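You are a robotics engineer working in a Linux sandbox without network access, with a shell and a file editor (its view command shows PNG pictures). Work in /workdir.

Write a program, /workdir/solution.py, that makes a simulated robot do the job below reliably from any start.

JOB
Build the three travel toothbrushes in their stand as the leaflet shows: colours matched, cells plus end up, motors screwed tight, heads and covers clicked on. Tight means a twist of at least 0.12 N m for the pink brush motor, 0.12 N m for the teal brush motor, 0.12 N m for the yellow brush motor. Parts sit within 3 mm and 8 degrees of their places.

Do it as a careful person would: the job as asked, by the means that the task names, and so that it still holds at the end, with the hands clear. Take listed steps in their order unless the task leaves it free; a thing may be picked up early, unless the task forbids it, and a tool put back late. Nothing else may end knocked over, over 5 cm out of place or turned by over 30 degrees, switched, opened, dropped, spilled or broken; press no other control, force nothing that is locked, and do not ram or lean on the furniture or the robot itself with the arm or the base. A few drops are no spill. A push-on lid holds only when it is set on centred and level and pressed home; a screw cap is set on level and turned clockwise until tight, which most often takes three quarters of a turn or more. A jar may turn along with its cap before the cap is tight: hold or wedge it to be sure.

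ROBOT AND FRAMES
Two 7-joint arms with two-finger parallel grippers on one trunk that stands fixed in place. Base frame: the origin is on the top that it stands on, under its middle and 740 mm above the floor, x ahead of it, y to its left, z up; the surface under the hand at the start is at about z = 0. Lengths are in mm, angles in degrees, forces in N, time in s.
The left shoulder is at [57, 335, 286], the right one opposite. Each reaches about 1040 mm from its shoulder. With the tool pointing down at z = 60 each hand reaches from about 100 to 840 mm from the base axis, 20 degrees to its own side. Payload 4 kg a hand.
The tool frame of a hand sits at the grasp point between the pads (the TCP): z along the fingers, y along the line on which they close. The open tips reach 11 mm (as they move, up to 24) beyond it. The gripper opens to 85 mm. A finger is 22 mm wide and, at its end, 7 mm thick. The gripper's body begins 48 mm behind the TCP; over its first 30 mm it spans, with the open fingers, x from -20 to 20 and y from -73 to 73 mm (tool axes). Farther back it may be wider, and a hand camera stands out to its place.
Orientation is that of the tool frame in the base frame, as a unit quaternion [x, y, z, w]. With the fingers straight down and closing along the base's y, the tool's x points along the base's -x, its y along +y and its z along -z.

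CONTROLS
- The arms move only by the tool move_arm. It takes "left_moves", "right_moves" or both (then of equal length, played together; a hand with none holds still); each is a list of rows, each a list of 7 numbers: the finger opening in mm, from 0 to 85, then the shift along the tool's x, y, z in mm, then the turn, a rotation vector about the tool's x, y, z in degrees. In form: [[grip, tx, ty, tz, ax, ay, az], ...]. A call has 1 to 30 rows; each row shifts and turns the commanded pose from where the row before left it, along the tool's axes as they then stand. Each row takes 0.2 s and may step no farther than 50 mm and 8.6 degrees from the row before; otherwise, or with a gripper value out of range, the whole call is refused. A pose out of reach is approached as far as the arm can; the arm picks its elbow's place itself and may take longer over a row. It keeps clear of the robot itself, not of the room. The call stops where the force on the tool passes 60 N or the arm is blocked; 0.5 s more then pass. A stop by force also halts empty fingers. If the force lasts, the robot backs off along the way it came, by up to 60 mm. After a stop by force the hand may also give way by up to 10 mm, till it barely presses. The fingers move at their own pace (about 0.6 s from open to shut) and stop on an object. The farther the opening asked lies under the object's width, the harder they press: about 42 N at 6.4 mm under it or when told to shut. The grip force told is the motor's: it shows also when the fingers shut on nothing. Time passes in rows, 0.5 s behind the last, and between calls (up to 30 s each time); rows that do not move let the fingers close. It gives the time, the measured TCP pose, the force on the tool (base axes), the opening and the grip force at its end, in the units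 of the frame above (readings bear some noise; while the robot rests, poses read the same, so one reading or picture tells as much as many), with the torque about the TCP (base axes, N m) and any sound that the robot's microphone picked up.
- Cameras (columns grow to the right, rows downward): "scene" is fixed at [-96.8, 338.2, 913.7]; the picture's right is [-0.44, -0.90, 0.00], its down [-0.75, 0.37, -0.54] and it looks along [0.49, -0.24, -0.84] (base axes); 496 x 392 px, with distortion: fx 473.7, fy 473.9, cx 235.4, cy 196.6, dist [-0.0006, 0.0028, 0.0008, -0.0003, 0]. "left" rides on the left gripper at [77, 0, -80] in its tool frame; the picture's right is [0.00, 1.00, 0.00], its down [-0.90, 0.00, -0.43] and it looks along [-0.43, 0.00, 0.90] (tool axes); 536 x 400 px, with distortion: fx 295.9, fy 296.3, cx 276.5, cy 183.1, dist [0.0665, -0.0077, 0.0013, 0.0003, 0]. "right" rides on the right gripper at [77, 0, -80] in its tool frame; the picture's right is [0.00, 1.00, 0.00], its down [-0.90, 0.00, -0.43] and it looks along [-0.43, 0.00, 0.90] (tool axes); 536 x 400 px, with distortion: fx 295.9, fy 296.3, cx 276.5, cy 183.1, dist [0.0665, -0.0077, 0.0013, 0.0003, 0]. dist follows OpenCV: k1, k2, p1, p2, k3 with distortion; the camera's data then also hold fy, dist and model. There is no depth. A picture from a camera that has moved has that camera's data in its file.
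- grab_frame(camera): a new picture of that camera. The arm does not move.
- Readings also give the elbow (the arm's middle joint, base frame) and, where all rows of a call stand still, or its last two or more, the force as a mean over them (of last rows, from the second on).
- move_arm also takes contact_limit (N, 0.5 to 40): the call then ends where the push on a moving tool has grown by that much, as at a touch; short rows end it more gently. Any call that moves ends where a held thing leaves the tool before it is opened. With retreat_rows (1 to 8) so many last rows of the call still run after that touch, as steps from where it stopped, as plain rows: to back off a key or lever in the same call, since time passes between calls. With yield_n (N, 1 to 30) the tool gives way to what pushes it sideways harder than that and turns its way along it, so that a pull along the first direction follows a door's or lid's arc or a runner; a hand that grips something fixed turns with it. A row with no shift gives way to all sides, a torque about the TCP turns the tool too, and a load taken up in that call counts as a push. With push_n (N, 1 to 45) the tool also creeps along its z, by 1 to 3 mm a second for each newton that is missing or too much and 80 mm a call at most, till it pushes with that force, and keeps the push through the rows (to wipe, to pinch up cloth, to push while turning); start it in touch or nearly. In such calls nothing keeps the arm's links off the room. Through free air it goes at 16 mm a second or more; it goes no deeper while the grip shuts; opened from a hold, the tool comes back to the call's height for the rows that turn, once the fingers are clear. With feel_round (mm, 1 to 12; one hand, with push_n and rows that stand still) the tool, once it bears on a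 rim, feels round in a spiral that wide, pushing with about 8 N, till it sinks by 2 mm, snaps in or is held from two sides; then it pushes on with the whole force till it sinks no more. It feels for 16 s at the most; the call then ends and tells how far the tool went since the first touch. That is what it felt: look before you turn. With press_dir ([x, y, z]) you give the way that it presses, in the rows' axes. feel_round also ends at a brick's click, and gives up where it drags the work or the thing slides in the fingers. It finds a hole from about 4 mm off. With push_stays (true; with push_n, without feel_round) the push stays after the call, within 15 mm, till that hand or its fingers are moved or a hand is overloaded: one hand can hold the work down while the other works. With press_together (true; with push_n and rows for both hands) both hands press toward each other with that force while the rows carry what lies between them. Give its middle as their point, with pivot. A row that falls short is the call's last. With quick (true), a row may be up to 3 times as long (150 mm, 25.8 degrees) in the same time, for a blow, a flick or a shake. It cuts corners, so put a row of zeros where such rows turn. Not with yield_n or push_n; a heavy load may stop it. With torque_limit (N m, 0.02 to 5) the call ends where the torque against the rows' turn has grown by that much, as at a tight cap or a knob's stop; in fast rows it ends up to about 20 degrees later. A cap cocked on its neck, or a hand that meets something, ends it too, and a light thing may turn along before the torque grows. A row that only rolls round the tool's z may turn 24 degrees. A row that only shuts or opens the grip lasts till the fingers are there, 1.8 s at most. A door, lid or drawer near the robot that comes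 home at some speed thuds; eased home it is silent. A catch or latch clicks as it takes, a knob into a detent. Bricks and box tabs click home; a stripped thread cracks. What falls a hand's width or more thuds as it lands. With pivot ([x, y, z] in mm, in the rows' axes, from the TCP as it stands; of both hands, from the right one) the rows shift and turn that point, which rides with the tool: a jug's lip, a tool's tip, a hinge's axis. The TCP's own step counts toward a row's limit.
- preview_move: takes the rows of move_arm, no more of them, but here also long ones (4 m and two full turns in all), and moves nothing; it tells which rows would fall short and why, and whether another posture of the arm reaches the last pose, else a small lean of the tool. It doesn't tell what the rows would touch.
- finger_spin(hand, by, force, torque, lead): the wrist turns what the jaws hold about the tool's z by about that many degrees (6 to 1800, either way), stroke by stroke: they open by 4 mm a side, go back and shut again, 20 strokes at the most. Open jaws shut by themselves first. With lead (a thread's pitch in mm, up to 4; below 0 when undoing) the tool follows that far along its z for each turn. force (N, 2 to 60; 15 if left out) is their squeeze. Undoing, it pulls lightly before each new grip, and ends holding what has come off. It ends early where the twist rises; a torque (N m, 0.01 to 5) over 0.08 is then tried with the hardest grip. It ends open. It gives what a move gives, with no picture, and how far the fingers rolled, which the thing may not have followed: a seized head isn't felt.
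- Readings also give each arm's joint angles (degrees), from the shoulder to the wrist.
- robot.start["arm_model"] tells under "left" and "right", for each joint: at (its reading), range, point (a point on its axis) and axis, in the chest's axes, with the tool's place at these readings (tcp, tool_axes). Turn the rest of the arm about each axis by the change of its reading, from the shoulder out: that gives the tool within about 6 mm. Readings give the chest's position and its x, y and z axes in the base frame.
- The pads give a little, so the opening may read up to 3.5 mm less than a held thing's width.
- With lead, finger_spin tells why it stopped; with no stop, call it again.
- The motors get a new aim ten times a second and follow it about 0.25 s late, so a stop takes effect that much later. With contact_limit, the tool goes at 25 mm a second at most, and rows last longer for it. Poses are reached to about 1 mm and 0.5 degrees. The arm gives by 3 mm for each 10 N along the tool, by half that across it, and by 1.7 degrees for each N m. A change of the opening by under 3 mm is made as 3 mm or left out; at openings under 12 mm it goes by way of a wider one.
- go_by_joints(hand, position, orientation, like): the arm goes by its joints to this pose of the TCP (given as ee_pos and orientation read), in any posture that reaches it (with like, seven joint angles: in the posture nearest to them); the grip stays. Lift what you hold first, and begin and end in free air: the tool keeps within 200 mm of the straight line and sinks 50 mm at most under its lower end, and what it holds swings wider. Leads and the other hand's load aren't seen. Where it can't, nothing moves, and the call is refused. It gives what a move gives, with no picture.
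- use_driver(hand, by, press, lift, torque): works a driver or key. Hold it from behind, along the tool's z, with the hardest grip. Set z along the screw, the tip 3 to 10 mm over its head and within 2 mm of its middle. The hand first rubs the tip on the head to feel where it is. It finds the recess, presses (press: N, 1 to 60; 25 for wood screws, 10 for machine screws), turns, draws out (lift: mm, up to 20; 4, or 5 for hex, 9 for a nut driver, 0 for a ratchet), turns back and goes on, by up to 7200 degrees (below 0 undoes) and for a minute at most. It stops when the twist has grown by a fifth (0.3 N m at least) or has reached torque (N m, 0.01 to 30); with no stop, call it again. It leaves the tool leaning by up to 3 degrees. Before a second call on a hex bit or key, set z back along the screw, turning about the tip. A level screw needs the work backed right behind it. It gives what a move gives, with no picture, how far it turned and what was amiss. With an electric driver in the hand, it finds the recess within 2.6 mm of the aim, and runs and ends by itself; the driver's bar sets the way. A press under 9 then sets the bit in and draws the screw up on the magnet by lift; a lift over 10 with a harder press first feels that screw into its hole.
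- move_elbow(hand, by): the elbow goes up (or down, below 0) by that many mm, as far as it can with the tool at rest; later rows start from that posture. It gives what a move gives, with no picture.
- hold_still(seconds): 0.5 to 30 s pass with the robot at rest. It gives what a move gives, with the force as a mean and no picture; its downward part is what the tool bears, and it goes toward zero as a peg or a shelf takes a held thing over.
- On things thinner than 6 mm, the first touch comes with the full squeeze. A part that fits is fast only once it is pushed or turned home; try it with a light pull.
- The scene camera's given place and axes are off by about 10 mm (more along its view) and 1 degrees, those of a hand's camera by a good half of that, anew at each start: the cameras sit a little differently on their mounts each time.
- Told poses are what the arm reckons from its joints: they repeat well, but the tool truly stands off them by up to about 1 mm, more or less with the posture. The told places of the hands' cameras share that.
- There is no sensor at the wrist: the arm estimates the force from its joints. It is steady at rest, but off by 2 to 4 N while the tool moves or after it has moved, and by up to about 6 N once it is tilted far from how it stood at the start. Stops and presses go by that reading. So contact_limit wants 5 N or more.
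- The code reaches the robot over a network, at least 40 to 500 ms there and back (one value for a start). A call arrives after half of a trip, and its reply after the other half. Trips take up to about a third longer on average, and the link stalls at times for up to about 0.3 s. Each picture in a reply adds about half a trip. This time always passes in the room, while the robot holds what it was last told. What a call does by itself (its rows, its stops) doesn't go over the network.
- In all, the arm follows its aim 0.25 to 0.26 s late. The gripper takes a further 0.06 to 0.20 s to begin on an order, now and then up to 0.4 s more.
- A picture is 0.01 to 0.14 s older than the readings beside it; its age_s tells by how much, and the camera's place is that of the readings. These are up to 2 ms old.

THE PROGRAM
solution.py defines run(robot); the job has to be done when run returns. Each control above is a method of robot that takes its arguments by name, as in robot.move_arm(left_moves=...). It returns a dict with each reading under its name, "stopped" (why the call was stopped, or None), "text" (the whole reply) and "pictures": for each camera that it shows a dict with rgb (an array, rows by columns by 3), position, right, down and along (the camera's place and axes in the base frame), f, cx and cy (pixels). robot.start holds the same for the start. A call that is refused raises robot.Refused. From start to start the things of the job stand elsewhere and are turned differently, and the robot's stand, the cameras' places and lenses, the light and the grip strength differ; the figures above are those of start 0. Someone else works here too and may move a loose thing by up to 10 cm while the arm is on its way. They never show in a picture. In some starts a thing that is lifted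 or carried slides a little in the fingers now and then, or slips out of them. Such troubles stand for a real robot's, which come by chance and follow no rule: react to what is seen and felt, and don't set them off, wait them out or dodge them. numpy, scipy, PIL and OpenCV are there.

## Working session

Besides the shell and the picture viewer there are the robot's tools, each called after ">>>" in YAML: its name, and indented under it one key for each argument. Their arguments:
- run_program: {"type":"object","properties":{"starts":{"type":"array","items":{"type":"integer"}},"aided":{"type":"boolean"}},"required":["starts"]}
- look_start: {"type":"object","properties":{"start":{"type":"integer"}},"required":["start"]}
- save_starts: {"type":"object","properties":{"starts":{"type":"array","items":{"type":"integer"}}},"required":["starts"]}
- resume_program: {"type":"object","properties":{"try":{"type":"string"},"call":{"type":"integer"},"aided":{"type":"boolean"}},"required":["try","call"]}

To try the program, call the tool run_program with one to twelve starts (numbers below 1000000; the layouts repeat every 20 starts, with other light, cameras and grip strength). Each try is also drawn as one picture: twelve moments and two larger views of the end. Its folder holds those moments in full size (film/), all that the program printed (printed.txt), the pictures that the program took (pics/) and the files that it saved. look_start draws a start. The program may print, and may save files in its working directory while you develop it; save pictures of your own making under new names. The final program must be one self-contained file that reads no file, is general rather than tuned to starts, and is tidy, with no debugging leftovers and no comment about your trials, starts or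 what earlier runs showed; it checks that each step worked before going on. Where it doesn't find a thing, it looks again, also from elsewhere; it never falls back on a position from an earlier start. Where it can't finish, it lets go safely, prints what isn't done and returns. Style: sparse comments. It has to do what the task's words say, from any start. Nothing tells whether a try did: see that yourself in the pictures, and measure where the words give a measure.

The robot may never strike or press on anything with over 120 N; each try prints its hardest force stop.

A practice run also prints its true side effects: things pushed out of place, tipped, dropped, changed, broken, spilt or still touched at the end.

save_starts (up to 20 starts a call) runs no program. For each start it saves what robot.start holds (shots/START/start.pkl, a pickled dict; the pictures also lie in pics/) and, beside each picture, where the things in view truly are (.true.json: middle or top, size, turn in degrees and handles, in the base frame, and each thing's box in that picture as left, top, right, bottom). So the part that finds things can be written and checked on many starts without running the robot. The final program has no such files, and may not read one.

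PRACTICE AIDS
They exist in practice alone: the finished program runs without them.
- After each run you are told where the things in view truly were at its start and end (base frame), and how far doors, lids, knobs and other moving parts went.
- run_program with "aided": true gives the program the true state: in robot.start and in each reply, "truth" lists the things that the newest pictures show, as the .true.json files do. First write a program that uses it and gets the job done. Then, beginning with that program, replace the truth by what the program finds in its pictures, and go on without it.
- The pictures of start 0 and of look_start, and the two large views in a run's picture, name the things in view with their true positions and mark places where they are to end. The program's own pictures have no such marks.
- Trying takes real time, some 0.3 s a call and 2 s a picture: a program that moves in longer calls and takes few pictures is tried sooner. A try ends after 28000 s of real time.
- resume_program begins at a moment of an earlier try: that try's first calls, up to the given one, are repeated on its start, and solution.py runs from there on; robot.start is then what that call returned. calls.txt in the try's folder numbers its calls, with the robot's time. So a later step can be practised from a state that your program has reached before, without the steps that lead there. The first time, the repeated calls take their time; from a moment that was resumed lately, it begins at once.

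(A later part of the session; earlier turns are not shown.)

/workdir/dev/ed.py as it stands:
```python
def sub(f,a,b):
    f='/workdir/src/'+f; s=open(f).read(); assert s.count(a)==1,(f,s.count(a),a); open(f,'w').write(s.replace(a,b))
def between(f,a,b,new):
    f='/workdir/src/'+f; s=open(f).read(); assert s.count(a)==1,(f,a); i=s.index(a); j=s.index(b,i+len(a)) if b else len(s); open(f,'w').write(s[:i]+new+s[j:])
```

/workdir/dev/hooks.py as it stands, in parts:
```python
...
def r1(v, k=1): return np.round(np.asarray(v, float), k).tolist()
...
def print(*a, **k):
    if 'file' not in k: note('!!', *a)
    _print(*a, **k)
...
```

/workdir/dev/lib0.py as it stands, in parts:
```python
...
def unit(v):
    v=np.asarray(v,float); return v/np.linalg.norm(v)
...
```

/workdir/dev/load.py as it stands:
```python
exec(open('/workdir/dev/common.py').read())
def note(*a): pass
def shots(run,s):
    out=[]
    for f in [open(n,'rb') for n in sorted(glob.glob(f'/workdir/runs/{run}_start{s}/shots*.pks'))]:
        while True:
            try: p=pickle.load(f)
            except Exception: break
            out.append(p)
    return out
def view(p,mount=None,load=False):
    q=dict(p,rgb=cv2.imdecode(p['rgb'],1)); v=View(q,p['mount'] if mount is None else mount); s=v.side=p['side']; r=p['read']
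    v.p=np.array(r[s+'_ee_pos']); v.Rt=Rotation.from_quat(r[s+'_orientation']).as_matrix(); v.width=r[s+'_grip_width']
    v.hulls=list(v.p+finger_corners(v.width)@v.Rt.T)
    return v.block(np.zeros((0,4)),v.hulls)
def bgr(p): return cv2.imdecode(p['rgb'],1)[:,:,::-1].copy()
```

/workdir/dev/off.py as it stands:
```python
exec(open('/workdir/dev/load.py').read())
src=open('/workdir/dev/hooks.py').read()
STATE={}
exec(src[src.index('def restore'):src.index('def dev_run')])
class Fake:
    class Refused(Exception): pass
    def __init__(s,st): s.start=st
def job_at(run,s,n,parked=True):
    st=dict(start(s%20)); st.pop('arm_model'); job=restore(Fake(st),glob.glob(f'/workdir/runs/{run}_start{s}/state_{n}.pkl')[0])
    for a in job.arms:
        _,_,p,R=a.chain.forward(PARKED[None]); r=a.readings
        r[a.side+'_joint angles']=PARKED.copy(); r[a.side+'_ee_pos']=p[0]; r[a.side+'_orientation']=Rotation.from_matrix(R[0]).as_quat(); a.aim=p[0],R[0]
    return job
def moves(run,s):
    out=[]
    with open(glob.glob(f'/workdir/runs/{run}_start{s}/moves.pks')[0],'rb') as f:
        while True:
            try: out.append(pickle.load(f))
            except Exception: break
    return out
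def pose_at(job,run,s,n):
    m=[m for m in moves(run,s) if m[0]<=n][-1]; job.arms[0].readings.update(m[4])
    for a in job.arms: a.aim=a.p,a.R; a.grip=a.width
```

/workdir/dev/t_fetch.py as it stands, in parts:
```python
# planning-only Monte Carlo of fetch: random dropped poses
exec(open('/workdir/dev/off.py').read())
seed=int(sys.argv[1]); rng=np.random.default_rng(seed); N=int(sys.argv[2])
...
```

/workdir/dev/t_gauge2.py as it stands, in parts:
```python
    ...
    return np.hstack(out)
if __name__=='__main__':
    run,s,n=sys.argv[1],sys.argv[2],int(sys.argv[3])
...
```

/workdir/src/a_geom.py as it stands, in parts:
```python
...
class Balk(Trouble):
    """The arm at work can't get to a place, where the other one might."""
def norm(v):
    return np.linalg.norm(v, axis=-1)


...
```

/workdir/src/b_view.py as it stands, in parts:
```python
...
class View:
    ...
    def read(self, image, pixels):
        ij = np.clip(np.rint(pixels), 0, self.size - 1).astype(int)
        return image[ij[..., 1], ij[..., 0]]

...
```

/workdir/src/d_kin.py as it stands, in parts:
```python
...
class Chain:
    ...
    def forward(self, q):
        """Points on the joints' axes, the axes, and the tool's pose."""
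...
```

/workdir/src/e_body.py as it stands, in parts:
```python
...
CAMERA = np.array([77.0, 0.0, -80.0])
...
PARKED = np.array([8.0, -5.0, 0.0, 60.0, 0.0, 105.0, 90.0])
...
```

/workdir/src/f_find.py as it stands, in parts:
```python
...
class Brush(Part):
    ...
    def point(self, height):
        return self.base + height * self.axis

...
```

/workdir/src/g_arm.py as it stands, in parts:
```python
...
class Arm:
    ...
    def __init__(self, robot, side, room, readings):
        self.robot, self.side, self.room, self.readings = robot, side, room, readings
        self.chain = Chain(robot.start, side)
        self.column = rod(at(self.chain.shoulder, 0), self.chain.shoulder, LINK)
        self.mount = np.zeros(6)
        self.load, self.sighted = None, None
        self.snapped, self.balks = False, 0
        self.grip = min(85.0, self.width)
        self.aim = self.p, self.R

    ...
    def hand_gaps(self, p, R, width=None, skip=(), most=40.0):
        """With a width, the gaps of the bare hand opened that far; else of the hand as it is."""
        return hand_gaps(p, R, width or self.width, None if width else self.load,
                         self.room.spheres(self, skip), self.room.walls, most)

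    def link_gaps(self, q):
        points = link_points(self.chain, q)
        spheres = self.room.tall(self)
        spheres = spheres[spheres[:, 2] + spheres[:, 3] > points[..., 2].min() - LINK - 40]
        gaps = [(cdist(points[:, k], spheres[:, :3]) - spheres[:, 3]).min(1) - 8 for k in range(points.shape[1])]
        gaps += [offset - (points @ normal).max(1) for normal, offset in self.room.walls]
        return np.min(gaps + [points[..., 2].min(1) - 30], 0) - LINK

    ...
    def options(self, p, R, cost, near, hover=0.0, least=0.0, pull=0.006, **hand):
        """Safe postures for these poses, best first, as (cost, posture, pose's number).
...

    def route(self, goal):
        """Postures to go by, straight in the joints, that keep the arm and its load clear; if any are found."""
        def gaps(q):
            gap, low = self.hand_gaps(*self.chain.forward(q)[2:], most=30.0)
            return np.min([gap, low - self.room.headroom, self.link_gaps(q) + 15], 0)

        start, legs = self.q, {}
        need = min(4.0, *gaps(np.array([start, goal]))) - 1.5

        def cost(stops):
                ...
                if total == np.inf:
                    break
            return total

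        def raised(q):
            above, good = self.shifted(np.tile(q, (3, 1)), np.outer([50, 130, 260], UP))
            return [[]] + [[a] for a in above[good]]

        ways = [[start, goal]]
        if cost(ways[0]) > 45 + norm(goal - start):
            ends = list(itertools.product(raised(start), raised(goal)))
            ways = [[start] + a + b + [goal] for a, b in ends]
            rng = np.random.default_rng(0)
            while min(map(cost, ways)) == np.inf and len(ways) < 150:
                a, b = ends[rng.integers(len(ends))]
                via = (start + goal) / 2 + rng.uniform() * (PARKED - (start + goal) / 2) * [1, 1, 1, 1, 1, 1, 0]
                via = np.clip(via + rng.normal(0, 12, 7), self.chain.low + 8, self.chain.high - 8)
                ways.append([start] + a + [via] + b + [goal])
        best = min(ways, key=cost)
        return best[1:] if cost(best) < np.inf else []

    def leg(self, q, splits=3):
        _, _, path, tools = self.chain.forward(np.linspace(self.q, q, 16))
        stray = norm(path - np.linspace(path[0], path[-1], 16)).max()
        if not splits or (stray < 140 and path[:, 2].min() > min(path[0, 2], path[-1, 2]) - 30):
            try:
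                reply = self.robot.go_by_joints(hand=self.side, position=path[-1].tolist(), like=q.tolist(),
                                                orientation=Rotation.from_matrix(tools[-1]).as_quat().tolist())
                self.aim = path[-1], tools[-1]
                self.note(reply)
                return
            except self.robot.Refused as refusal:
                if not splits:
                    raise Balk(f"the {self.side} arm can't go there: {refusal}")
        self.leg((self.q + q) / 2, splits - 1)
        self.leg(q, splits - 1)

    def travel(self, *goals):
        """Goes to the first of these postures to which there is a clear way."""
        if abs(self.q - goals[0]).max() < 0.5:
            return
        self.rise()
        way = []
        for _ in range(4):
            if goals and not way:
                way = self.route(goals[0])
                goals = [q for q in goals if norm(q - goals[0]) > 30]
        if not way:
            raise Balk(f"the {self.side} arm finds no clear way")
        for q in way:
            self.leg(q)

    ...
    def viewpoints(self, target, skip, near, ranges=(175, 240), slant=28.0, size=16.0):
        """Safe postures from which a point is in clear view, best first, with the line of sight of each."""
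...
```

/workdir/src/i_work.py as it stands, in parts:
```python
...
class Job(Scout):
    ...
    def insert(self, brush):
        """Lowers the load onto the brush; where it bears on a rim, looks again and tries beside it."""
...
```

View /tmp/a.png

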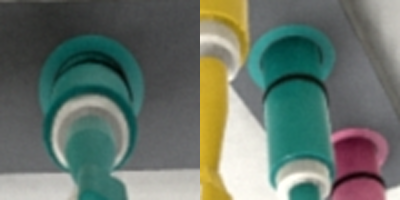

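>>> run_program:
  starts: [227,228]

```text
start 227: the program ran to its end; ended at 294 s after 137 calls; force stops 0; side effects: none; picture: runs/038_start227/film.png
truly, at the start (base frame, mm): stone toothbrush stand middle [412.0, 9.0, 12.0], turned -175.0 degrees; pink brush handle middle [347.0, 85.0, 29.0], turned 172.0 degrees; battery cell middle [845.0, -69.0, 25.0], turned -177.0 degrees; black seal ring middle [726.0, 49.0, 18.0], turned 179.0 degrees; teal brush handle middle [486.0, 181.0, 29.0], turned 57.0 degrees; battery cell middle [675.0, -83.0, 7.0], turned -104.0 degrees; black seal ring middle [666.0, 42.0, 19.0], turned -176.0 degrees; black seal ring middle [608.0, 38.0, 19.0], turned -175.0 degrees; pink brush motor middle [288.0, 213.0, 13.0], turned -179.0 degrees; pink brush head middle [162.0, 58.0, 42.0], turned -178.0 degrees; pink brush cover middle [9.0, 119.0, 13.0], turned -163.0 degrees; teal brush motor middle [464.0, 103.0, 13.0], turned -1.0 degrees; teal brush head middle [104.0, 56.0, 42.0], turned -178.0 degrees; yellow brush motor middle [307.0, 149.0, 13.0], turned -165.0 degrees; yellow brush head middle [220.0, 60.0, 42.0], turned -178.0 degrees; yellow brush cover middle [60.0, 216.0, 13.0], turned -147.0 degrees
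truly, at the end (base frame, mm): stone toothbrush stand middle [412.0, 9.0, 12.0], turned -175.0 degrees; pink brush handle middle [347.0, 85.0, 29.0], turned 172.0 degrees; battery cell middle [845.0, -69.0, 25.0], turned -177.0 degrees; black seal ring middle [726.0, 49.0, 18.0], turned 179.0 degrees; teal brush handle middle [486.0, 181.0, 29.0], turned 57.0 degrees; battery cell middle [675.0, -83.0, 7.0], turned -104.0 degrees; black seal ring middle [666.0, 42.0, 19.0], turned -176.0 degrees; black seal ring middle [608.0, 38.0, 19.0], turned -175.0 degrees; pink brush motor middle [288.0, 213.0, 13.0], turned -179.0 degrees; pink brush head middle [162.0, 58.0, 42.0], turned -178.0 degrees; pink brush cover middle [9.0, 119.0, 13.0], turned -163.0 degrees; teal brush motor middle [464.0, 103.0, 13.0], turned -1.0 degrees; teal brush head middle [104.0, 56.0, 42.0], turned -178.0 degrees; yellow brush motor middle [307.0, 149.0, 13.0], turned -165.0 degrees; yellow brush head middle [220.0, 60.0, 42.0], turned -178.0 degrees; yellow brush cover middle [60.0, 216.0, 13.0], turned -147.0 degrees
Stopped, as the stand or the leaflet isn't to be seen. Not done: pink handle, teal handle, yellow handle, pink cell, teal cell, yellow cell, pink ring, teal ring, yellow ring, pink motor, teal motor, yellow motor, pink head, teal head, yellow head, pink cover, teal cover, yellow cover.

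start 228: the program ran to its end; ended at 1587 s after 868 calls; force stops 0; side effects: none; picture: runs/038_start228/film.png
truly, at the start (base frame, mm): stone toothbrush stand middle [262.0, 203.0, 12.0], turned -96.0 degrees; pink brush handle middle [150.0, 396.0, 29.0], turned 122.0 degrees; battery cell middle [165.0, 552.0, 25.0], turned -165.0 degrees; black seal ring middle [271.0, 525.0, 19.0], turned -65.0 degrees; teal brush handle middle [183.0, 258.0, 29.0], turned -122.0 degrees; battery cell middle [208.0, 394.0, 25.0], turned 61.0 degrees; black seal ring middle [296.0, 473.0, 19.0], turned -65.0 degrees; yellow brush handle middle [386.0, 277.0, 29.0], turned 146.0 degrees; battery cell middle [161.0, 354.0, 25.0], turned 12.0 degrees; black seal ring middle [320.0, 421.0, 19.0], turned -65.0 degrees; pink brush head middle [220.0, -84.0, 42.0], turned -86.0 degrees; pink brush cover middle [8.0, 155.0, 13.0], turned -116.0 degrees; teal brush motor middle [381.0, 94.0, 13.0], turned 78.0 degrees; teal brush head middle [224.0, -142.0, 42.0], turned -86.0 degrees; teal brush cover middle [137.0, 58.0, 13.0], turned 85.0 degrees; yellow brush motor middle [544.0, -20.0, 13.0], turned -89.0 degrees
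truly, at the end (base frame, mm): stone toothbrush stand middle [263.0, 205.0, 12.0], turned -96.0 degrees; pink brush handle middle [269.0, 274.0, 33.0], turned 82.0 degrees; black seal ring middle [255.0, 135.0, 50.0], turned -109.0 degrees; teal brush handle middle [262.0, 206.0, 33.0], turned -107.0 degrees; black seal ring middle [269.0, 274.0, 50.0], turned -92.0 degrees; yellow brush handle middle [255.0, 135.0, 33.0], turned 145.0 degrees; black seal ring middle [262.0, 205.0, 50.0], turned -75.0 degrees; pink brush motor middle [269.0, 274.0, 83.0], turned 58.0 degrees; pink brush head middle [220.0, -84.0, 42.0], turned -86.0 degrees; pink brush cover middle [8.0, 155.0, 13.0], turned -116.0 degrees; teal brush motor middle [262.0, 206.0, 83.0], turned 43.0 degrees; teal brush head middle [224.0, -142.0, 42.0], turned -86.0 degrees; teal brush cover middle [137.0, 58.0, 13.0], turned 85.0 degrees; yellow brush motor middle [255.0, 135.0, 83.0], turned -16.0 degrees; yellow brush head middle [216.0, -26.0, 42.0], turned -86.0 degrees; yellow brush cover middle [275.0, 34.0, 17.0], turned 41.0 degrees
teal brush, head: the right arm finds no clear way
teal brush, head: the right arm finds no clear way
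teal brush, head: the right arm finds no clear way
teal brush, head: the right arm finds no clear way
teal brush, head: the right arm finds no clear way
teal brush, head: the right arm finds no clear way
teal brush, head: the right arm finds no clear way
Stopped, as the head of the teal brush isn't in place. Not done: pink head, teal head, yellow head, pink cover, teal cover, yellow cover.
The right arm stays where it is: the right arm finds no clear way
```

```bash
cd /workdir; tail -32 runs/038_start228/calls.txt | tr '\n' ';'; echo; python3 dev/pm.py 038_start228 835 868 400; cat runs/038_start228/pics/$(ls runs/038_start228/pics | grep json | sort -n | tail -1) | tr -d '\n '; echo; cat src/e_body.py; sed -n 1,90p src/d_kin.py
```

```text
833 1527.0 s move_arm;834 1531.7 s move_arm;835 1532.7 s move_arm;836 1533.8 s move_arm;837 1534.8 s move_arm;838 1536.5 s move_arm;839 1538.1 s move_arm;840 1539.5 s move_arm;841 1540.8 s move_arm;842 1542.0 s move_arm;843 1546.8 s move_arm;844 1548.6 s move_arm;845 1549.9 s move_arm;846 1554.5 s move_arm;847 1555.7 s move_arm;848 1557.4 s go_by_joints;849 1560.2 s go_by_joints;850 1561.2 s move_arm;851 1561.3 s grab_frame;852 1564.9 s go_by_joints;853 1565.9 s move_arm;854 1566.1 s grab_frame;855 1569.4 s move_arm;856 1570.4 s move_arm;857 1572.6 s move_arm;858 1574.8 s move_arm;859 1577.0 s move_arm;860 1579.1 s move_arm;861 1581.3 s move_arm;862 1583.5 s move_arm;863 1585.7 s move_arm;864 1586.7 s move_arm;
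[835]
{"position":[203.0,341.8,256.5],"right":[0.7065,0.7077,0.0006],"down":[0.5371,-0.5366,0.6509],"along":[0.461,-0.4595,-0.7592],"f":295.9,"cx":276.5,"cy":183.1,"fy":296.3,"dist":[0.0665,-0.0077,0.0013,0.0003,0],"model":"radial","age_s":0.049}


# ---------------------------------------------------------------- the robot's body

CAMERA = np.array([77.0, 0.0, -80.0])
LINK = 50.0
PARKED = np.array([8.0, -5.0, 0.0, 60.0, 0.0, 105.0, 90.0])
MARGINS = np.array([0.0, 1.0, 3.0, 3.0, 4.0, 4.0, 5.0, 5.0, 5.0])


def tip_reach(width):
    """How far the fingertips stand beyond the TCP."""
    return np.sqrt(57.0 ** 2 - (width / 2 - 5.5) ** 2) - 32.8


def hand_boxes(width):
    """The half of the hand on the tool's +y side, as boxes: low and high x, y and z."""
    tip, y = tip_reach(width), width / 2
    return np.array([
        [(-11, 11), (y, y + 8), (tip - 20, tip)],
        [(-12, 12), (y, y + 15), (tip - 38, tip - 20)],
        [(-14, 14), (y + 3, y + 32), (tip - 60, tip - 38)],
        [(-20, 20), (y + 6, max(66, y + 32)), (-52, tip - 60)],
        [(-20, 20), (0, 73), (-105, -48)],
        [(-40, 40), (0, 45), (-160, -78)],
        [(60, 102), (0, 15), (-112, -72)],
        [(30, 90), (0, 8), (-145, -100)],
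        [(0, 90), (0, 46), (-170, -140)],
    ], float)


def finger_corners(width):
    corners = np.array([lattice(*box) for box in hand_boxes(width)[:3]])
    return np.concatenate([corners, corners * [1, -1, 1]])


def mast():
    """The post between the arms."""
    foot = [circle(np.zeros(3), UP, z, 39, 24)[0] for z in (12, 30)]
    plate = lattice(np.linspace(-101, 57, 18), np.linspace(-22, 22, 6), [94])
    return np.vstack([balls(foot, 12.0), balls([0, 0, 55], 42.0), balls(plate, 10.0),
                      rod((-8, 0, 100), (-200, 0, 900), 22.0)])


def link_points(chain, q):
    """Points along the middle of the upper arm, the forearm and the wrist."""
    points, _, tcp, tool = chain.forward(q)
    joints = [np.broadcast_to(chain.shoulder, tcp.shape), points[:, 3], points[:, 5], tcp - 170 * tool[:, :, 2]]
    links = zip(joints, joints[1:], (9, 7, 3))
    return np.concatenate([np.linspace(a, b, count + 1, axis=1)[:, 1:] for a, b, count in links], 1)


def hand_gaps(p, R, width, load, spheres, walls, most=40.0):
    """For poses of a hand with its load: the gap to spheres and walls, and its lowest point's height."""
    boxes = hand_boxes(width)
    middles, halves, radii = boxes.mean(2), np.diff(boxes)[..., 0] / 2, MARGINS
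    if load is not None:
        held = load.spheres()[::2]
        held[:, 1] = abs(held[:, 1])
        middles, halves = np.vstack([middles, held[:, :3]]), np.vstack([halves, 0 * held[:, :3]])
        radii = np.r_[radii, held[:, 3]]

    def farthest(direction):
        d = direction @ R
        d[:, 1] = abs(d[:, 1])
        return p @ direction + (d @ middles.T + abs(d) @ halves.T + radii).max(1)

    gap = np.min([np.full(len(p), most)] + [offset - farthest(normal) for normal, offset in walls], 0)
    i, j = np.nonzero(cdist(p - 55 * R[:, :, 2], spheres[:, :3]) - spheres[:, 3] < 150 + most)
    local = np.einsum("nk,nkl->nl", spheres[j, :3] - p[i], R[i]).astype(np.float32)
    local[:, 1] = abs(local[:, 1])
    pairs = np.full(len(i), np.inf, np.float32)
    for middle, half, radius in zip(np.float32(middles), np.float32(halves), np.float32(radii)):
        out = np.maximum(abs(local - middle) - half, 0)
        pairs = np.minimum(pairs, np.sqrt(np.einsum("nk,nk->n", out, out)) - radius)
    np.minimum.at(gap, i, pairs - spheres[j, 3])
    return gap, -farthest(-UP)


# ---------------------------------------------------------------- the arms' geometry

def spin(axis, degrees):
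    """Rotation matrices about one axis for an array of angles."""
    a = np.radians(degrees)[..., None, None]
    k = np.cross(np.eye(3), axis)
    return np.eye(3) + np.sin(a) * k + (1 - np.cos(a)) * (k @ k)


def zyz(R, flip):
    """Euler angles about z, y, z; flip (1 or -1) is the sign of the middle one."""
    b = flip * np.arccos(np.clip(R[..., 2, 2], -1, 1))
    a = np.arctan2(flip * R[..., 1, 2], flip * R[..., 0, 2])
    c = np.arctan2(flip * R[..., 2, 1], -flip * R[..., 2, 0])
    return np.degrees(np.stack([a, b, c], -1))


class Chain:
    """Forward and inverse kinematics of one arm, for many postures at once."""

    def __init__(self, start, side):
        model = start["arm_model"][side]
        chest, origin = np.array(start["chest axes"]).T, np.array(start["chest position"])
        self.low, self.high = np.array(model["range"], float).T
        self.axes = unit(np.array(model["axis"]) @ chest.T)
        self.points = np.array(model["point"]) @ chest.T + origin
        u, _, vt = np.linalg.svd(chest @ np.array(model["tool_axes"]).T)
        self.tcp, self.tool = chest @ model["tcp"] + origin, u @ vt
        points, axes, tcp, tool = self.forward(-np.array([model["at"]]))
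        self.points, self.axes, self.tcp, self.tool = points[0], axes[0], tcp[0], tool[0]
        self.signs = np.sign([a[1 if k % 2 else 2] for k, a in enumerate(self.axes)])
        self.shoulder = at(self.points[0], self.points[1, 2])
        self.upper, self.fore = np.diff(self.points[1:6:2, 2])
        self.hand = self.tcp[2] - self.points[5, 2]

    def forward(self, q):
        """Points on the joints' axes, the axes, and the tool's pose."""
        R, shift = np.tile(np.eye(3), (len(q), 1, 1)), np.zeros((len(q), 3))
        points, axes = [], []
        for k in range(7):
            points.append(R @ self.points[k] + shift)
            axes.append(R @ self.axes[k])
            R = R @ spin(self.axes[k], q[:, k])
            shift = points[k] - R @ self.points[k]
        return np.stack(points, 1), np.stack(axes, 1), R @ self.tcp + shift, R @ self.tool

    def follow(self, q, p, R, rounds=3):
        """The nearest postures that bring the tool to these poses, and whether they do."""
        for k in range(rounds + 1):
            points, axes, tcp, tool = self.forward(q)
            miss = np.concatenate([p - tcp, 300 * Rotation.from_matrix(R @ tool.transpose(0, 2, 1)).as_rotvec()], 1)
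            if k == rounds:
                return q, norm(miss) < 1.0
            J = np.concatenate([np.cross(axes, tcp[:, None] - points), 300 * axes], 2)
            step = J @ np.linalg.solve(J.transpose(0, 2, 1) @ J + 25 * np.eye(6), miss[..., None])
            q = q + np.degrees(step[..., 0])

    def postures(self, p, R, swivels):
        """Postures for the poses, with the elbow swung from its highest by each swivel; and their poses' numbers."""
        wrist = p - self.hand * R[:, :, 2] - self.shoulder
        reach = norm(wrist)
        fold = (reach ** 2 - self.upper ** 2 - self.fore ** 2) / (2 * self.upper * self.fore)
        pose, swivel = [g.ravel() for g in np.meshgrid(np.nonzero((fold > -0.85) & (fold < 0.985))[0], swivels)]
        if not len(pose):
            return np.zeros((0, 7)), pose
        wrist, reach, bend = wrist[pose], reach[pose, None], np.degrees(np.arccos(fold[pose]))
        line = wrist / reach
        top = unit(UP - line * line[:, 2:])
        a = np.radians(swivel)[:, None]
        out = np.cos(a) * top + np.sin(a) * np.cross(line, top)
        run = (reach ** 2 + self.upper ** 2 - self.fore ** 2) / (2 * reach)
        z = unit(run * line + np.sqrt(self.upper ** 2 - run ** 2) * out)
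        y = self.signs[3] * unit(np.cross(z, line))
        upper = np.stack([np.cross(y, z), y, z], -1)
        fore = upper @ spin(self.axes[3], bend)
        rest = fore.transpose(0, 2, 1) @ R[pose] @ self.tool.T
        q = np.vstack([np.column_stack([zyz(upper, s), bend * self.signs[3], zyz(rest, w)])
                       for s, w in itertools.product((1, -1), repeat=2)]) * self.signs
        pose = np.tile(pose, 4)
        near = self.slack(q) > -4
        if not near.any():
            return q[near], pose[near]
        q, good = self.follow(q[near], p[pose[near]], R[pose[near]])
        good &= self.slack(q) > 0
        return q[good], pose[near][good]

    def slack(self, q):
        return np.minimum(q - self.low, self.high - q).min(-1)
```

View /workdir/runs/038_start228/film.png

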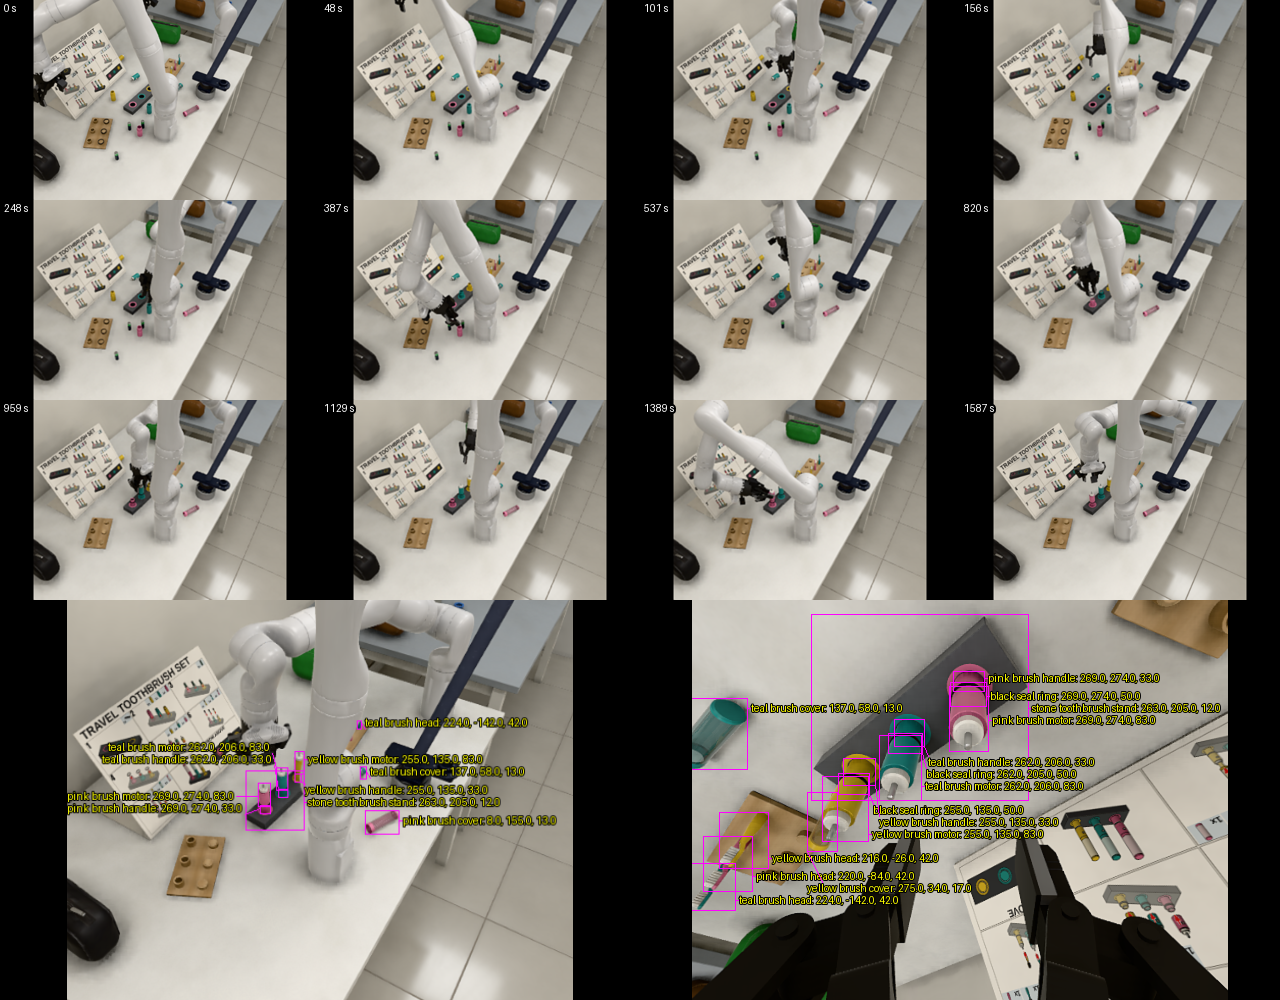

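```bash
cd /workdir && ls runs/038_start228/pics | sort -n | tail -4; grep -E "checkpoint|== (motor|head)" runs/030_start128/log.txt | tail -18 | head -12; cat > dev/t_route.py <<'EOF'
exec(open('/workdir/dev/off.py').read())
ns=sorted(int(f.split('_')[-1][:-4]) for f in glob.glob('/workdir/runs/030_start128/state_*.pkl'))
job=job_at('030',128,ns[12]); arm=job.arms[1]; job.room.busy=arm; arm.readings['right_grip_width']=42.0
print([b.heights for b in job.room.brushes][0], job.room.walls)
def pose(f):
    d=json.load(open(f)); C=np.column_stack([d['right'],d['down'],d['along']]); M=np.column_stack([(0,1,0),unit([-.9,0,-.43]),unit([-.43,0,.9])])
    u,_,vt=np.linalg.svd(C@M.T); R=u@vt; return np.array(d['position'])-R@CAMERA,R
fs=sorted(glob.glob('/workdir/runs/038_start228/pics/*.json'),key=lambda f:int(os.path.basename(f).split('_')[0]))
p,R=pose(fs[-1]); print(r1(p),r1(pose(fs[-2])[0]))
found=arm.options(p[None],R[None],np.zeros(1),PARKED)
def put(arm,q):
    _,_,p,R=arm.chain.forward(q[None]); r=arm.readings
    r[arm.side+'_joint angles']=q.copy(); r[arm.side+'_ee_pos']=p[0]; r[arm.side+'_orientation']=Rotation.from_matrix(R[0]).as_quat(); arm.aim=p[0],R[0]
if __name__=='__main__':
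  for c,q,_ in found:
    put(arm,q); t=time.process_time(); w=arm.route(PARKED)
    print(round(c,1),r1(q,0),r1(arm.hand_gaps(p[None],R[None])),r1(arm.link_gaps(q[None])),len(w),round(time.process_time()-t,1))
EOF
python3 dev/t_route.py
```

```text
915_right.json
915_right.png
918_right.json
918_right.png
[851|75|461] checkpoint 461
[916|80|499] checkpoint 499
[971|84|535] checkpoint 535
[971|84|535] == motor teal brush
[1195|91|654] checkpoint 654
[1195|91|654] == motor yellow brush
[1429|97|771] checkpoint 771
[1429|97|771] == motor pink brush
[1879|127|996] checkpoint 996
[1879|127|996] == head teal brush
[1997|133|1072] checkpoint 1072
[1997|133|1072] == head yellow brush
{'handle': 4, 'cell': 8, 'ring': 48, 'motor': 52} [(array([1., 0., 0.]), np.float64(651.8032751479955))]
[270.4, 274.6, 199.3] [244.6, 262.8, 195.9]
0.6 [77.0, 60.0, 0.0, 30.0, 13.0, 98.0, 59.0] [[34.1], [175.1]] [60.6] 0 1.1
0.7 [81.0, 60.0, 17.0, 30.0, -1.0, 98.0, 64.0] [[34.1], [175.1]] [57.1] 0 1.1
0.7 [73.0, 61.0, -16.0, 29.0, 27.0, 100.0, 55.0] [[34.1], [175.1]] [63.1] 2 0.6
0.8 [84.0, 61.0, 33.0, 31.0, -14.0, 98.0, 68.0] [[34.1], [175.1]] [53.7] 0 1.2
0.9 [70.0, 63.0, -33.0, 29.0, 40.0, 102.0, 51.0] [[34.1], [175.1]] [63.1] 3 0.4
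1.1 [88.0, 63.0, 49.0, 31.0, -28.0, 100.0, 72.0] [[34.1], [175.1]] [50.1] 0 1.1
1.2 [68.0, 65.0, -48.0, 28.0, 54.0, 105.0, 48.0] [[34.1], [175.1]] [63.1] 2 0.2
1.4 [90.0, 65.0, 65.0, 31.0, -41.0, 103.0, 76.0] [[34.1], [175.1]] [44.6] 0 1.2
1.7 [66.0, 68.0, -64.0, 28.0, 68.0, 109.0, 46.0] [[34.1], [175.1]] [63.1] 2 0.7
1.9 [91.0, 69.0, 80.0, 31.0, -55.0, 106.0, 79.0] [[34.1], [175.1]] [40.7] 0 1.2
3.5 [-92.0, -69.0, -101.0, 28.0, -55.0, 107.0, 80.0] [[34.1], [175.1]] [40.3] 2 0.1
3.8 [-93.0, -66.0, -116.0, 28.0, -42.0, 103.0, 77.0] [[34.1], [175.1]] [43.6] 3 0.1
4.1 [-117.0, -67.0, 116.0, 31.0, 68.0, 108.0, 46.0] [[34.1], [175.1]] [63.1] 0 1.4
4.3 [-95.0, -64.0, -131.0, 29.0, -28.0, 101.0, 74.0] [[34.1], [175.1]] [48.2] 3 0.1
4.5 [-115.0, -64.0, 131.0, 31.0, 54.0, 104.0, 49.0] [[34.1], [175.1]] [63.1] 0 1.5
4.8 [-98.0, -62.0, -147.0, 29.0, -14.0, 99.0, 70.0] [[34.1], [175.1]] [52.4] 3 0.1
5.0 [-112.0, -62.0, 147.0, 31.0, 40.0, 101.0, 53.0] [[34.1], [175.1]] [63.1] 0 1.4
5.7 [-101.0, -60.0, -163.0, 29.0, -1.0, 98.0, 66.0] [[34.1], [175.1]] [55.6] 2 0.1
5.8 [-109.0, -60.0, 164.0, 30.0, 27.0, 99.0, 57.0] [[34.1], [175.1]] [62.4] 0 1.4
```

```bash
cd /workdir && cat > dev/t_route2.py <<'EOF'
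exec(open('/workdir/dev/off.py').read())
def put(arm,q):
    _,_,p,R=arm.chain.forward(q[None]); r=arm.readings
    r[arm.side+'_joint angles']=q.copy(); r[arm.side+'_ee_pos']=p[0]; r[arm.side+'_orientation']=Rotation.from_matrix(R[0]).as_quat(); arm.aim=p[0],R[0]
have={}
for d in sorted(glob.glob('/workdir/runs/0[23]*_start*')):
    ns=sorted(int(f.split('_')[-1][:-4]) for f in glob.glob(d+'/state_*.pkl'))
    if len(ns)>=17 and d>'/workdir/runs/026': have[int(d.split('start')[-1])%20]=(d.split('/')[-1][:3],int(d.split('start')[-1]),ns)
rng=np.random.default_rng(1); tot=bad=0; T=[]; L=[]
for lay,(run,s,ns) in sorted(have.items()):
    out=[]
    for n in (ns[0],ns[16]):
        job=job_at(run,s,n)
        for arm in job.arms:
            job.room.busy=arm; arm.readings[arm.side+'_grip_width']=42.0; fails=cnt=0
            qs=[]
            for b in job.room.brushes:
                put(arm,PARKED); f=arm.viewpoints(b.point(.75*b.top[2]),[b],PARKED,ranges=(190,250),slant=48)
                qs+=[f[k][1] for k in rng.permutation(len(f))[:5]]
            for q in qs:
                put(arm,q); t=time.process_time(); w=arm.route(PARKED); T.append(time.process_time()-t); L.append(len(w)); cnt+=1; fails+=not w
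            put(arm,PARKED); out.append(f'{fails}/{cnt}'); tot+=cnt; bad+=fails
    print(lay,*out,end=' | ',flush=True)
print(); print(bad,tot,'time',r1(np.percentile(T,[50,90,99,100]),2),'legs',np.bincount(L))
EOF
python3 dev/t_route2.py > /tmp/old.txt 2>&1 &
sleep 8; python3 - <<'EOF'
import sys; sys.path.insert(0,'/workdir/dev')
from ed import *
f='g_arm.py'
sub(f,'''        ways = [[start, goal]]
        if cost(ways[0]) > 45 + norm(goal - start):
            ends = list(itertools.product(raised(start), raised(goal)))
            ways = [[start] + a + b + [goal] for a, b in ends]
            rng = np.random.default_rng(0)
            while min(map(cost, ways)) == np.inf and len(ways) < 150:
                a, b = ends[rng.integers(len(ends))]
                via = (start + goal) / 2 + rng.uniform() * (PARKED - (start + goal) / 2) * [1, 1, 1, 1, 1, 1, 0]
                via = np.clip(via + rng.normal(0, 12, 7), self.chain.low + 8, self.chain.high - 8)
                ways.append([start] + a + [via] + b + [goal])
        best = min(ways, key=cost)
        return best[1:] if cost(best) < np.inf else []
''','''        ways = [[start, goal]]
        if cost(ways[0]) > 45 + norm(goal - start):
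            ends = list(itertools.product(raised(start), raised(goal)))
            ways = [[start] + a + b + [goal] for a, b in ends]
            rng = np.random.default_rng(0)
            while min(map(cost, ways)) == np.inf and len(ways) < 150:
                a, b = ends[rng.integers(len(ends))]
                via = (start + goal) / 2 + rng.uniform() * (PARKED - (start + goal) / 2) * [1, 1, 1, 1, 1, 1, 0]
                via = np.clip(via + rng.normal(0, 12, 7), self.chain.low + 8, self.chain.high - 8)
                ways.append([start] + a + [via] + b + [goal])
        best = min(ways, key=cost)
        return best[1:] if cost(best) < np.inf else self.detour(start, goal, cost) if winding else []

    def detour(self, start, goal, cost):
        """A winding way, from two trees of postures that grow at random until they meet."""
        low = np.maximum(np.min([start, goal, PARKED], 0) - 20, self.chain.low + 8)
        high = np.minimum(np.max([start, goal, PARKED], 0) + 20, self.chain.high - 8)
        trees, ways = [[[start]], [[goal]]], []
        while len(ways) < 12 and len(trees[0] + trees[1]) < 1500:
            trees.reverse()
            target = self.rng.uniform(low, high)
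            branch = min(trees[0], key=lambda b: norm(b[-1] - target))
            q = branch[-1] + min(25 / norm(target - branch[-1]), 1) * (target - branch[-1])
            clear = min(q[3], q[5]) > 12 and cost([branch[-1], q]) < np.inf
            trees[0].append(branch + [q] * bool(clear))
            rest = min(trees[1], key=lambda b: norm(b[-1] - q))[::-1]
            if clear and cost([q, rest[0]]) < np.inf:
                way = (branch + [q] + rest)[::1 if branch[0] is start else -1]
                for k in range(len(way) - 2, 0, -1):
                    way = min(way, way[:k] + way[k + 1:], key=cost)
                ways.append(way)
        return min(ways, key=cost, default=[])[1:]
''')
sub(f,'def route(self, goal):','def route(self, goal, winding=True):')
sub(f,'''        self.snapped, self.balks = False, 0
''','''        self.snapped, self.balks = False, 0
        self.rng = np.random.default_rng(0)
''')
EOF
python3 dev/t_route.py | cut -c1-120 | head -12; python3 dev/t_route2.py; wait; cat /tmp/old.txt
```

```text
{'handle': 4, 'cell': 8, 'ring': 48, 'motor': 52} [(array([1., 0., 0.]), np.float64(651.8032751479955))]
[270.4, 274.6, 199.3] [244.6, 262.8, 195.9]
0.6 [77.0, 60.0, 0.0, 30.0, 13.0, 98.0, 59.0] [[34.1], [175.1]] [60.6] 2 1.8
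0.7 [81.0, 60.0, 17.0, 30.0, -1.0, 98.0, 64.0] [[34.1], [175.1]] [57.1] 2 1.9
0.7 [73.0, 61.0, -16.0, 29.0, 27.0, 100.0, 55.0] [[34.1], [175.1]] [63.1] 2 0.6
0.8 [84.0, 61.0, 33.0, 31.0, -14.0, 98.0, 68.0] [[34.1], [175.1]] [53.7] 2 1.6
0.9 [70.0, 63.0, -33.0, 29.0, 40.0, 102.0, 51.0] [[34.1], [175.1]] [63.1] 3 0.4
1.1 [88.0, 63.0, 49.0, 31.0, -28.0, 100.0, 72.0] [[34.1], [175.1]] [50.1] 3 1.6
1.2 [68.0, 65.0, -48.0, 28.0, 54.0, 105.0, 48.0] [[34.1], [175.1]] [63.1] 2 0.2
1.4 [90.0, 65.0, 65.0, 31.0, -41.0, 103.0, 76.0] [[34.1], [175.1]] [44.6] 2 2.0
1.7 [66.0, 68.0, -64.0, 28.0, 68.0, 109.0, 46.0] [[34.1], [175.1]] [63.1] 2 0.7
1.9 [91.0, 69.0, 80.0, 31.0, -55.0, 106.0, 79.0] [[34.1], [175.1]] [40.7] 2 2.2
0 0/15 0/15 0/15 0/15 | 1 0/15 0/15 0/15 0/15 | 2 0/15 0/15 0/15 0/15 | 3 0/15 0/15 0/15 0/15 | 4 0/15 0/15 0/15 0/15 | 5 0/15 0/15 0/15 0/15 | 6 0/15 0/15 0/15 0/15 | 8 0/15 0/15 0/15 0/15 | 9 0/15 0/15 0/15 0/15 | 10 0/15 0/15 0/15 0/15 | 11 0/15 0/15 0/15 0/15 | 12 0/15 0/15 0/15 0/15 | 13 0/15 0/15 0/15 0/15 | 14 0/15 0/15 0/15 0/15 | 15 0/15 0/15 0/15 0/15 | 16 0/15 0/15 0/15 0/15 | 17 0/15 0/15 0/15 0/15 | 18 0/15 0/15 0/15 0/15 | 19 0/15 0/15 0/15 0/15 | 
0 1140 time [0.01, 0.02, 0.11, 1.4] legs [   0 1116   23    1]
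0 0/15 0/15 0/15 0/15 | 1 0/15 0/15 0/15 0/15 | 2 0/15 0/15 0/15 0/15 | 3 0/15 0/15 0/15 0/15 | 4 0/15 0/15 0/15 0/15 | 5 0/15 0/15 0/15 0/15 | 6 0/15 0/15 0/15 0/15 | 8 0/15 0/15 0/15 0/15 | 9 0/15 0/15 0/15 0/15 | 10 0/15 0/15 0/15 0/15 | 11 0/15 0/15 0/15 0/15 | 12 0/15 0/15 0/15 0/15 | 13 0/15 0/15 0/15 0/15 | 14 0/15 0/15 0/15 0/15 | 15 0/15 0/15 0/15 1/15 | 16 0/15 0/15 0/15 0/15 | 17 0/15 0/15 1/15 0/15 | 18 0/15 0/15 0/15 0/15 | 19 0/15 0/15 0/15 0/15 | 
2 1140 time [0.01, 0.02, 0.12, 0.73] legs [   2 1116   22]
```

```bash
cd /workdir && python3 - <<'EOF'
import sys; sys.path.insert(0,'/workdir/dev')
from ed import *
f='g_arm.py'
sub(f,'def route(self, goal, winding=True):','def route(self, goal, winding=False):')
sub(f,'''        return best[1:] if cost(best) < np.inf else self.detour(start, goal, cost) if winding else []
''','''        return best[1:] if cost(best) < np.inf else []
''')
sub(f,'''        ways = [[start, goal]]
        if cost''','''        if winding:
            return self.detour(start, goal, cost)
        ways = [[start, goal]]
        if cost''')
s=open('src/g_arm.py').read()
a=s.index('        while len(ways) < 12 and'); b=s.index('        return min(ways, key=cost, default=[])[1:]')
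s=s[:a]+'''        for _ in range(1500):
            trees.reverse()
            target = self.rng.uniform(low, high)
            branch = min(trees[0], key=lambda stops: norm(stops[-1] - target))
            q = branch[-1] + min(25 / norm(target - branch[-1]), 1) * (target - branch[-1])
            if min(q[3], q[5]) < 12 or cost([branch[-1], q]) == np.inf:
                continue
            trees[0].append(branch + [q])
            rest = min(trees[1], key=lambda stops: norm(stops[-1] - q))[::-1]
            if cost([q, rest[0]]) < np.inf:
                way = (branch + [q] + rest)[::1 if branch[0] is start else -1]
                for k in range(len(way) - 2, 0, -1):
                    way = min(way, way[:k] + way[k + 1:], key=cost)
                ways.append(way)
            if len(ways) == 12:
                break
'''+s[b:]
open('src/g_arm.py','w').write(s)
sub(f,'''        way = []
        for _ in range(4):''','''        way, first = [], goals[0]
        for _ in range(4):''')
sub(f,'''        if not way:
            raise Balk(f"the {self.side} arm finds''','''        way = way or self.route(first, winding=True)
        if not way:
            raise Balk(f"the {self.side} arm finds''')
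EOF
sed -i 's/w=arm.route(PARKED)/w=arm.route(PARKED) or arm.route(PARKED,True)/' dev/t_route.py dev/t_route2.py
cat >> dev/t_route.py <<'EOF'
    Q=np.vstack([np.linspace(a,b,40) for a,b in zip([q]+w,w)]); g,low=arm.hand_gaps(*arm.chain.forward(Q)[2:]); print('     min gap',r1(g.min()),'low',r1(low.min()),'links',r1(arm.link_gaps(Q).min()))
EOF
python3 dev/t_route.py | cut -c1-110 | sed -n 3,14p; python3 dev/t_route2.py | tail -1; dev/final.sh; cp -r src bak/src_039
```

```text
0.6 [77.0, 60.0, 0.0, 30.0, 13.0, 98.0, 59.0] [[34.1], [175.1]] [60.6] 2 1.7
     min gap 34.1 low 175.1 links 12.3
0.7 [81.0, 60.0, 17.0, 30.0, -1.0, 98.0, 64.0] [[34.1], [175.1]] [57.1] 2 1.8
     min gap 24.7 low 132.2 links 7.2
0.7 [73.0, 61.0, -16.0, 29.0, 27.0, 100.0, 55.0] [[34.1], [175.1]] [63.1] 2 0.5
     min gap 34.1 low 175.1 links -12.4
0.8 [84.0, 61.0, 33.0, 31.0, -14.0, 98.0, 68.0] [[34.1], [175.1]] [53.7] 2 1.4
     min gap 34.1 low 127.0 links -5.9
0.9 [70.0, 63.0, -33.0, 29.0, 40.0, 102.0, 51.0] [[34.1], [175.1]] [63.1] 3 0.4
     min gap 30.4 low 175.1 links -6.6
1.1 [88.0, 63.0, 49.0, 31.0, -28.0, 100.0, 72.0] [[34.1], [175.1]] [50.1] 3 1.5
     min gap 34.1 low 175.1 links 2.7
0 1140 time [0.01, 0.02, 0.12, 1.57] legs [   0 1116   23    1]
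2035 lines; long: []
unused: []
```

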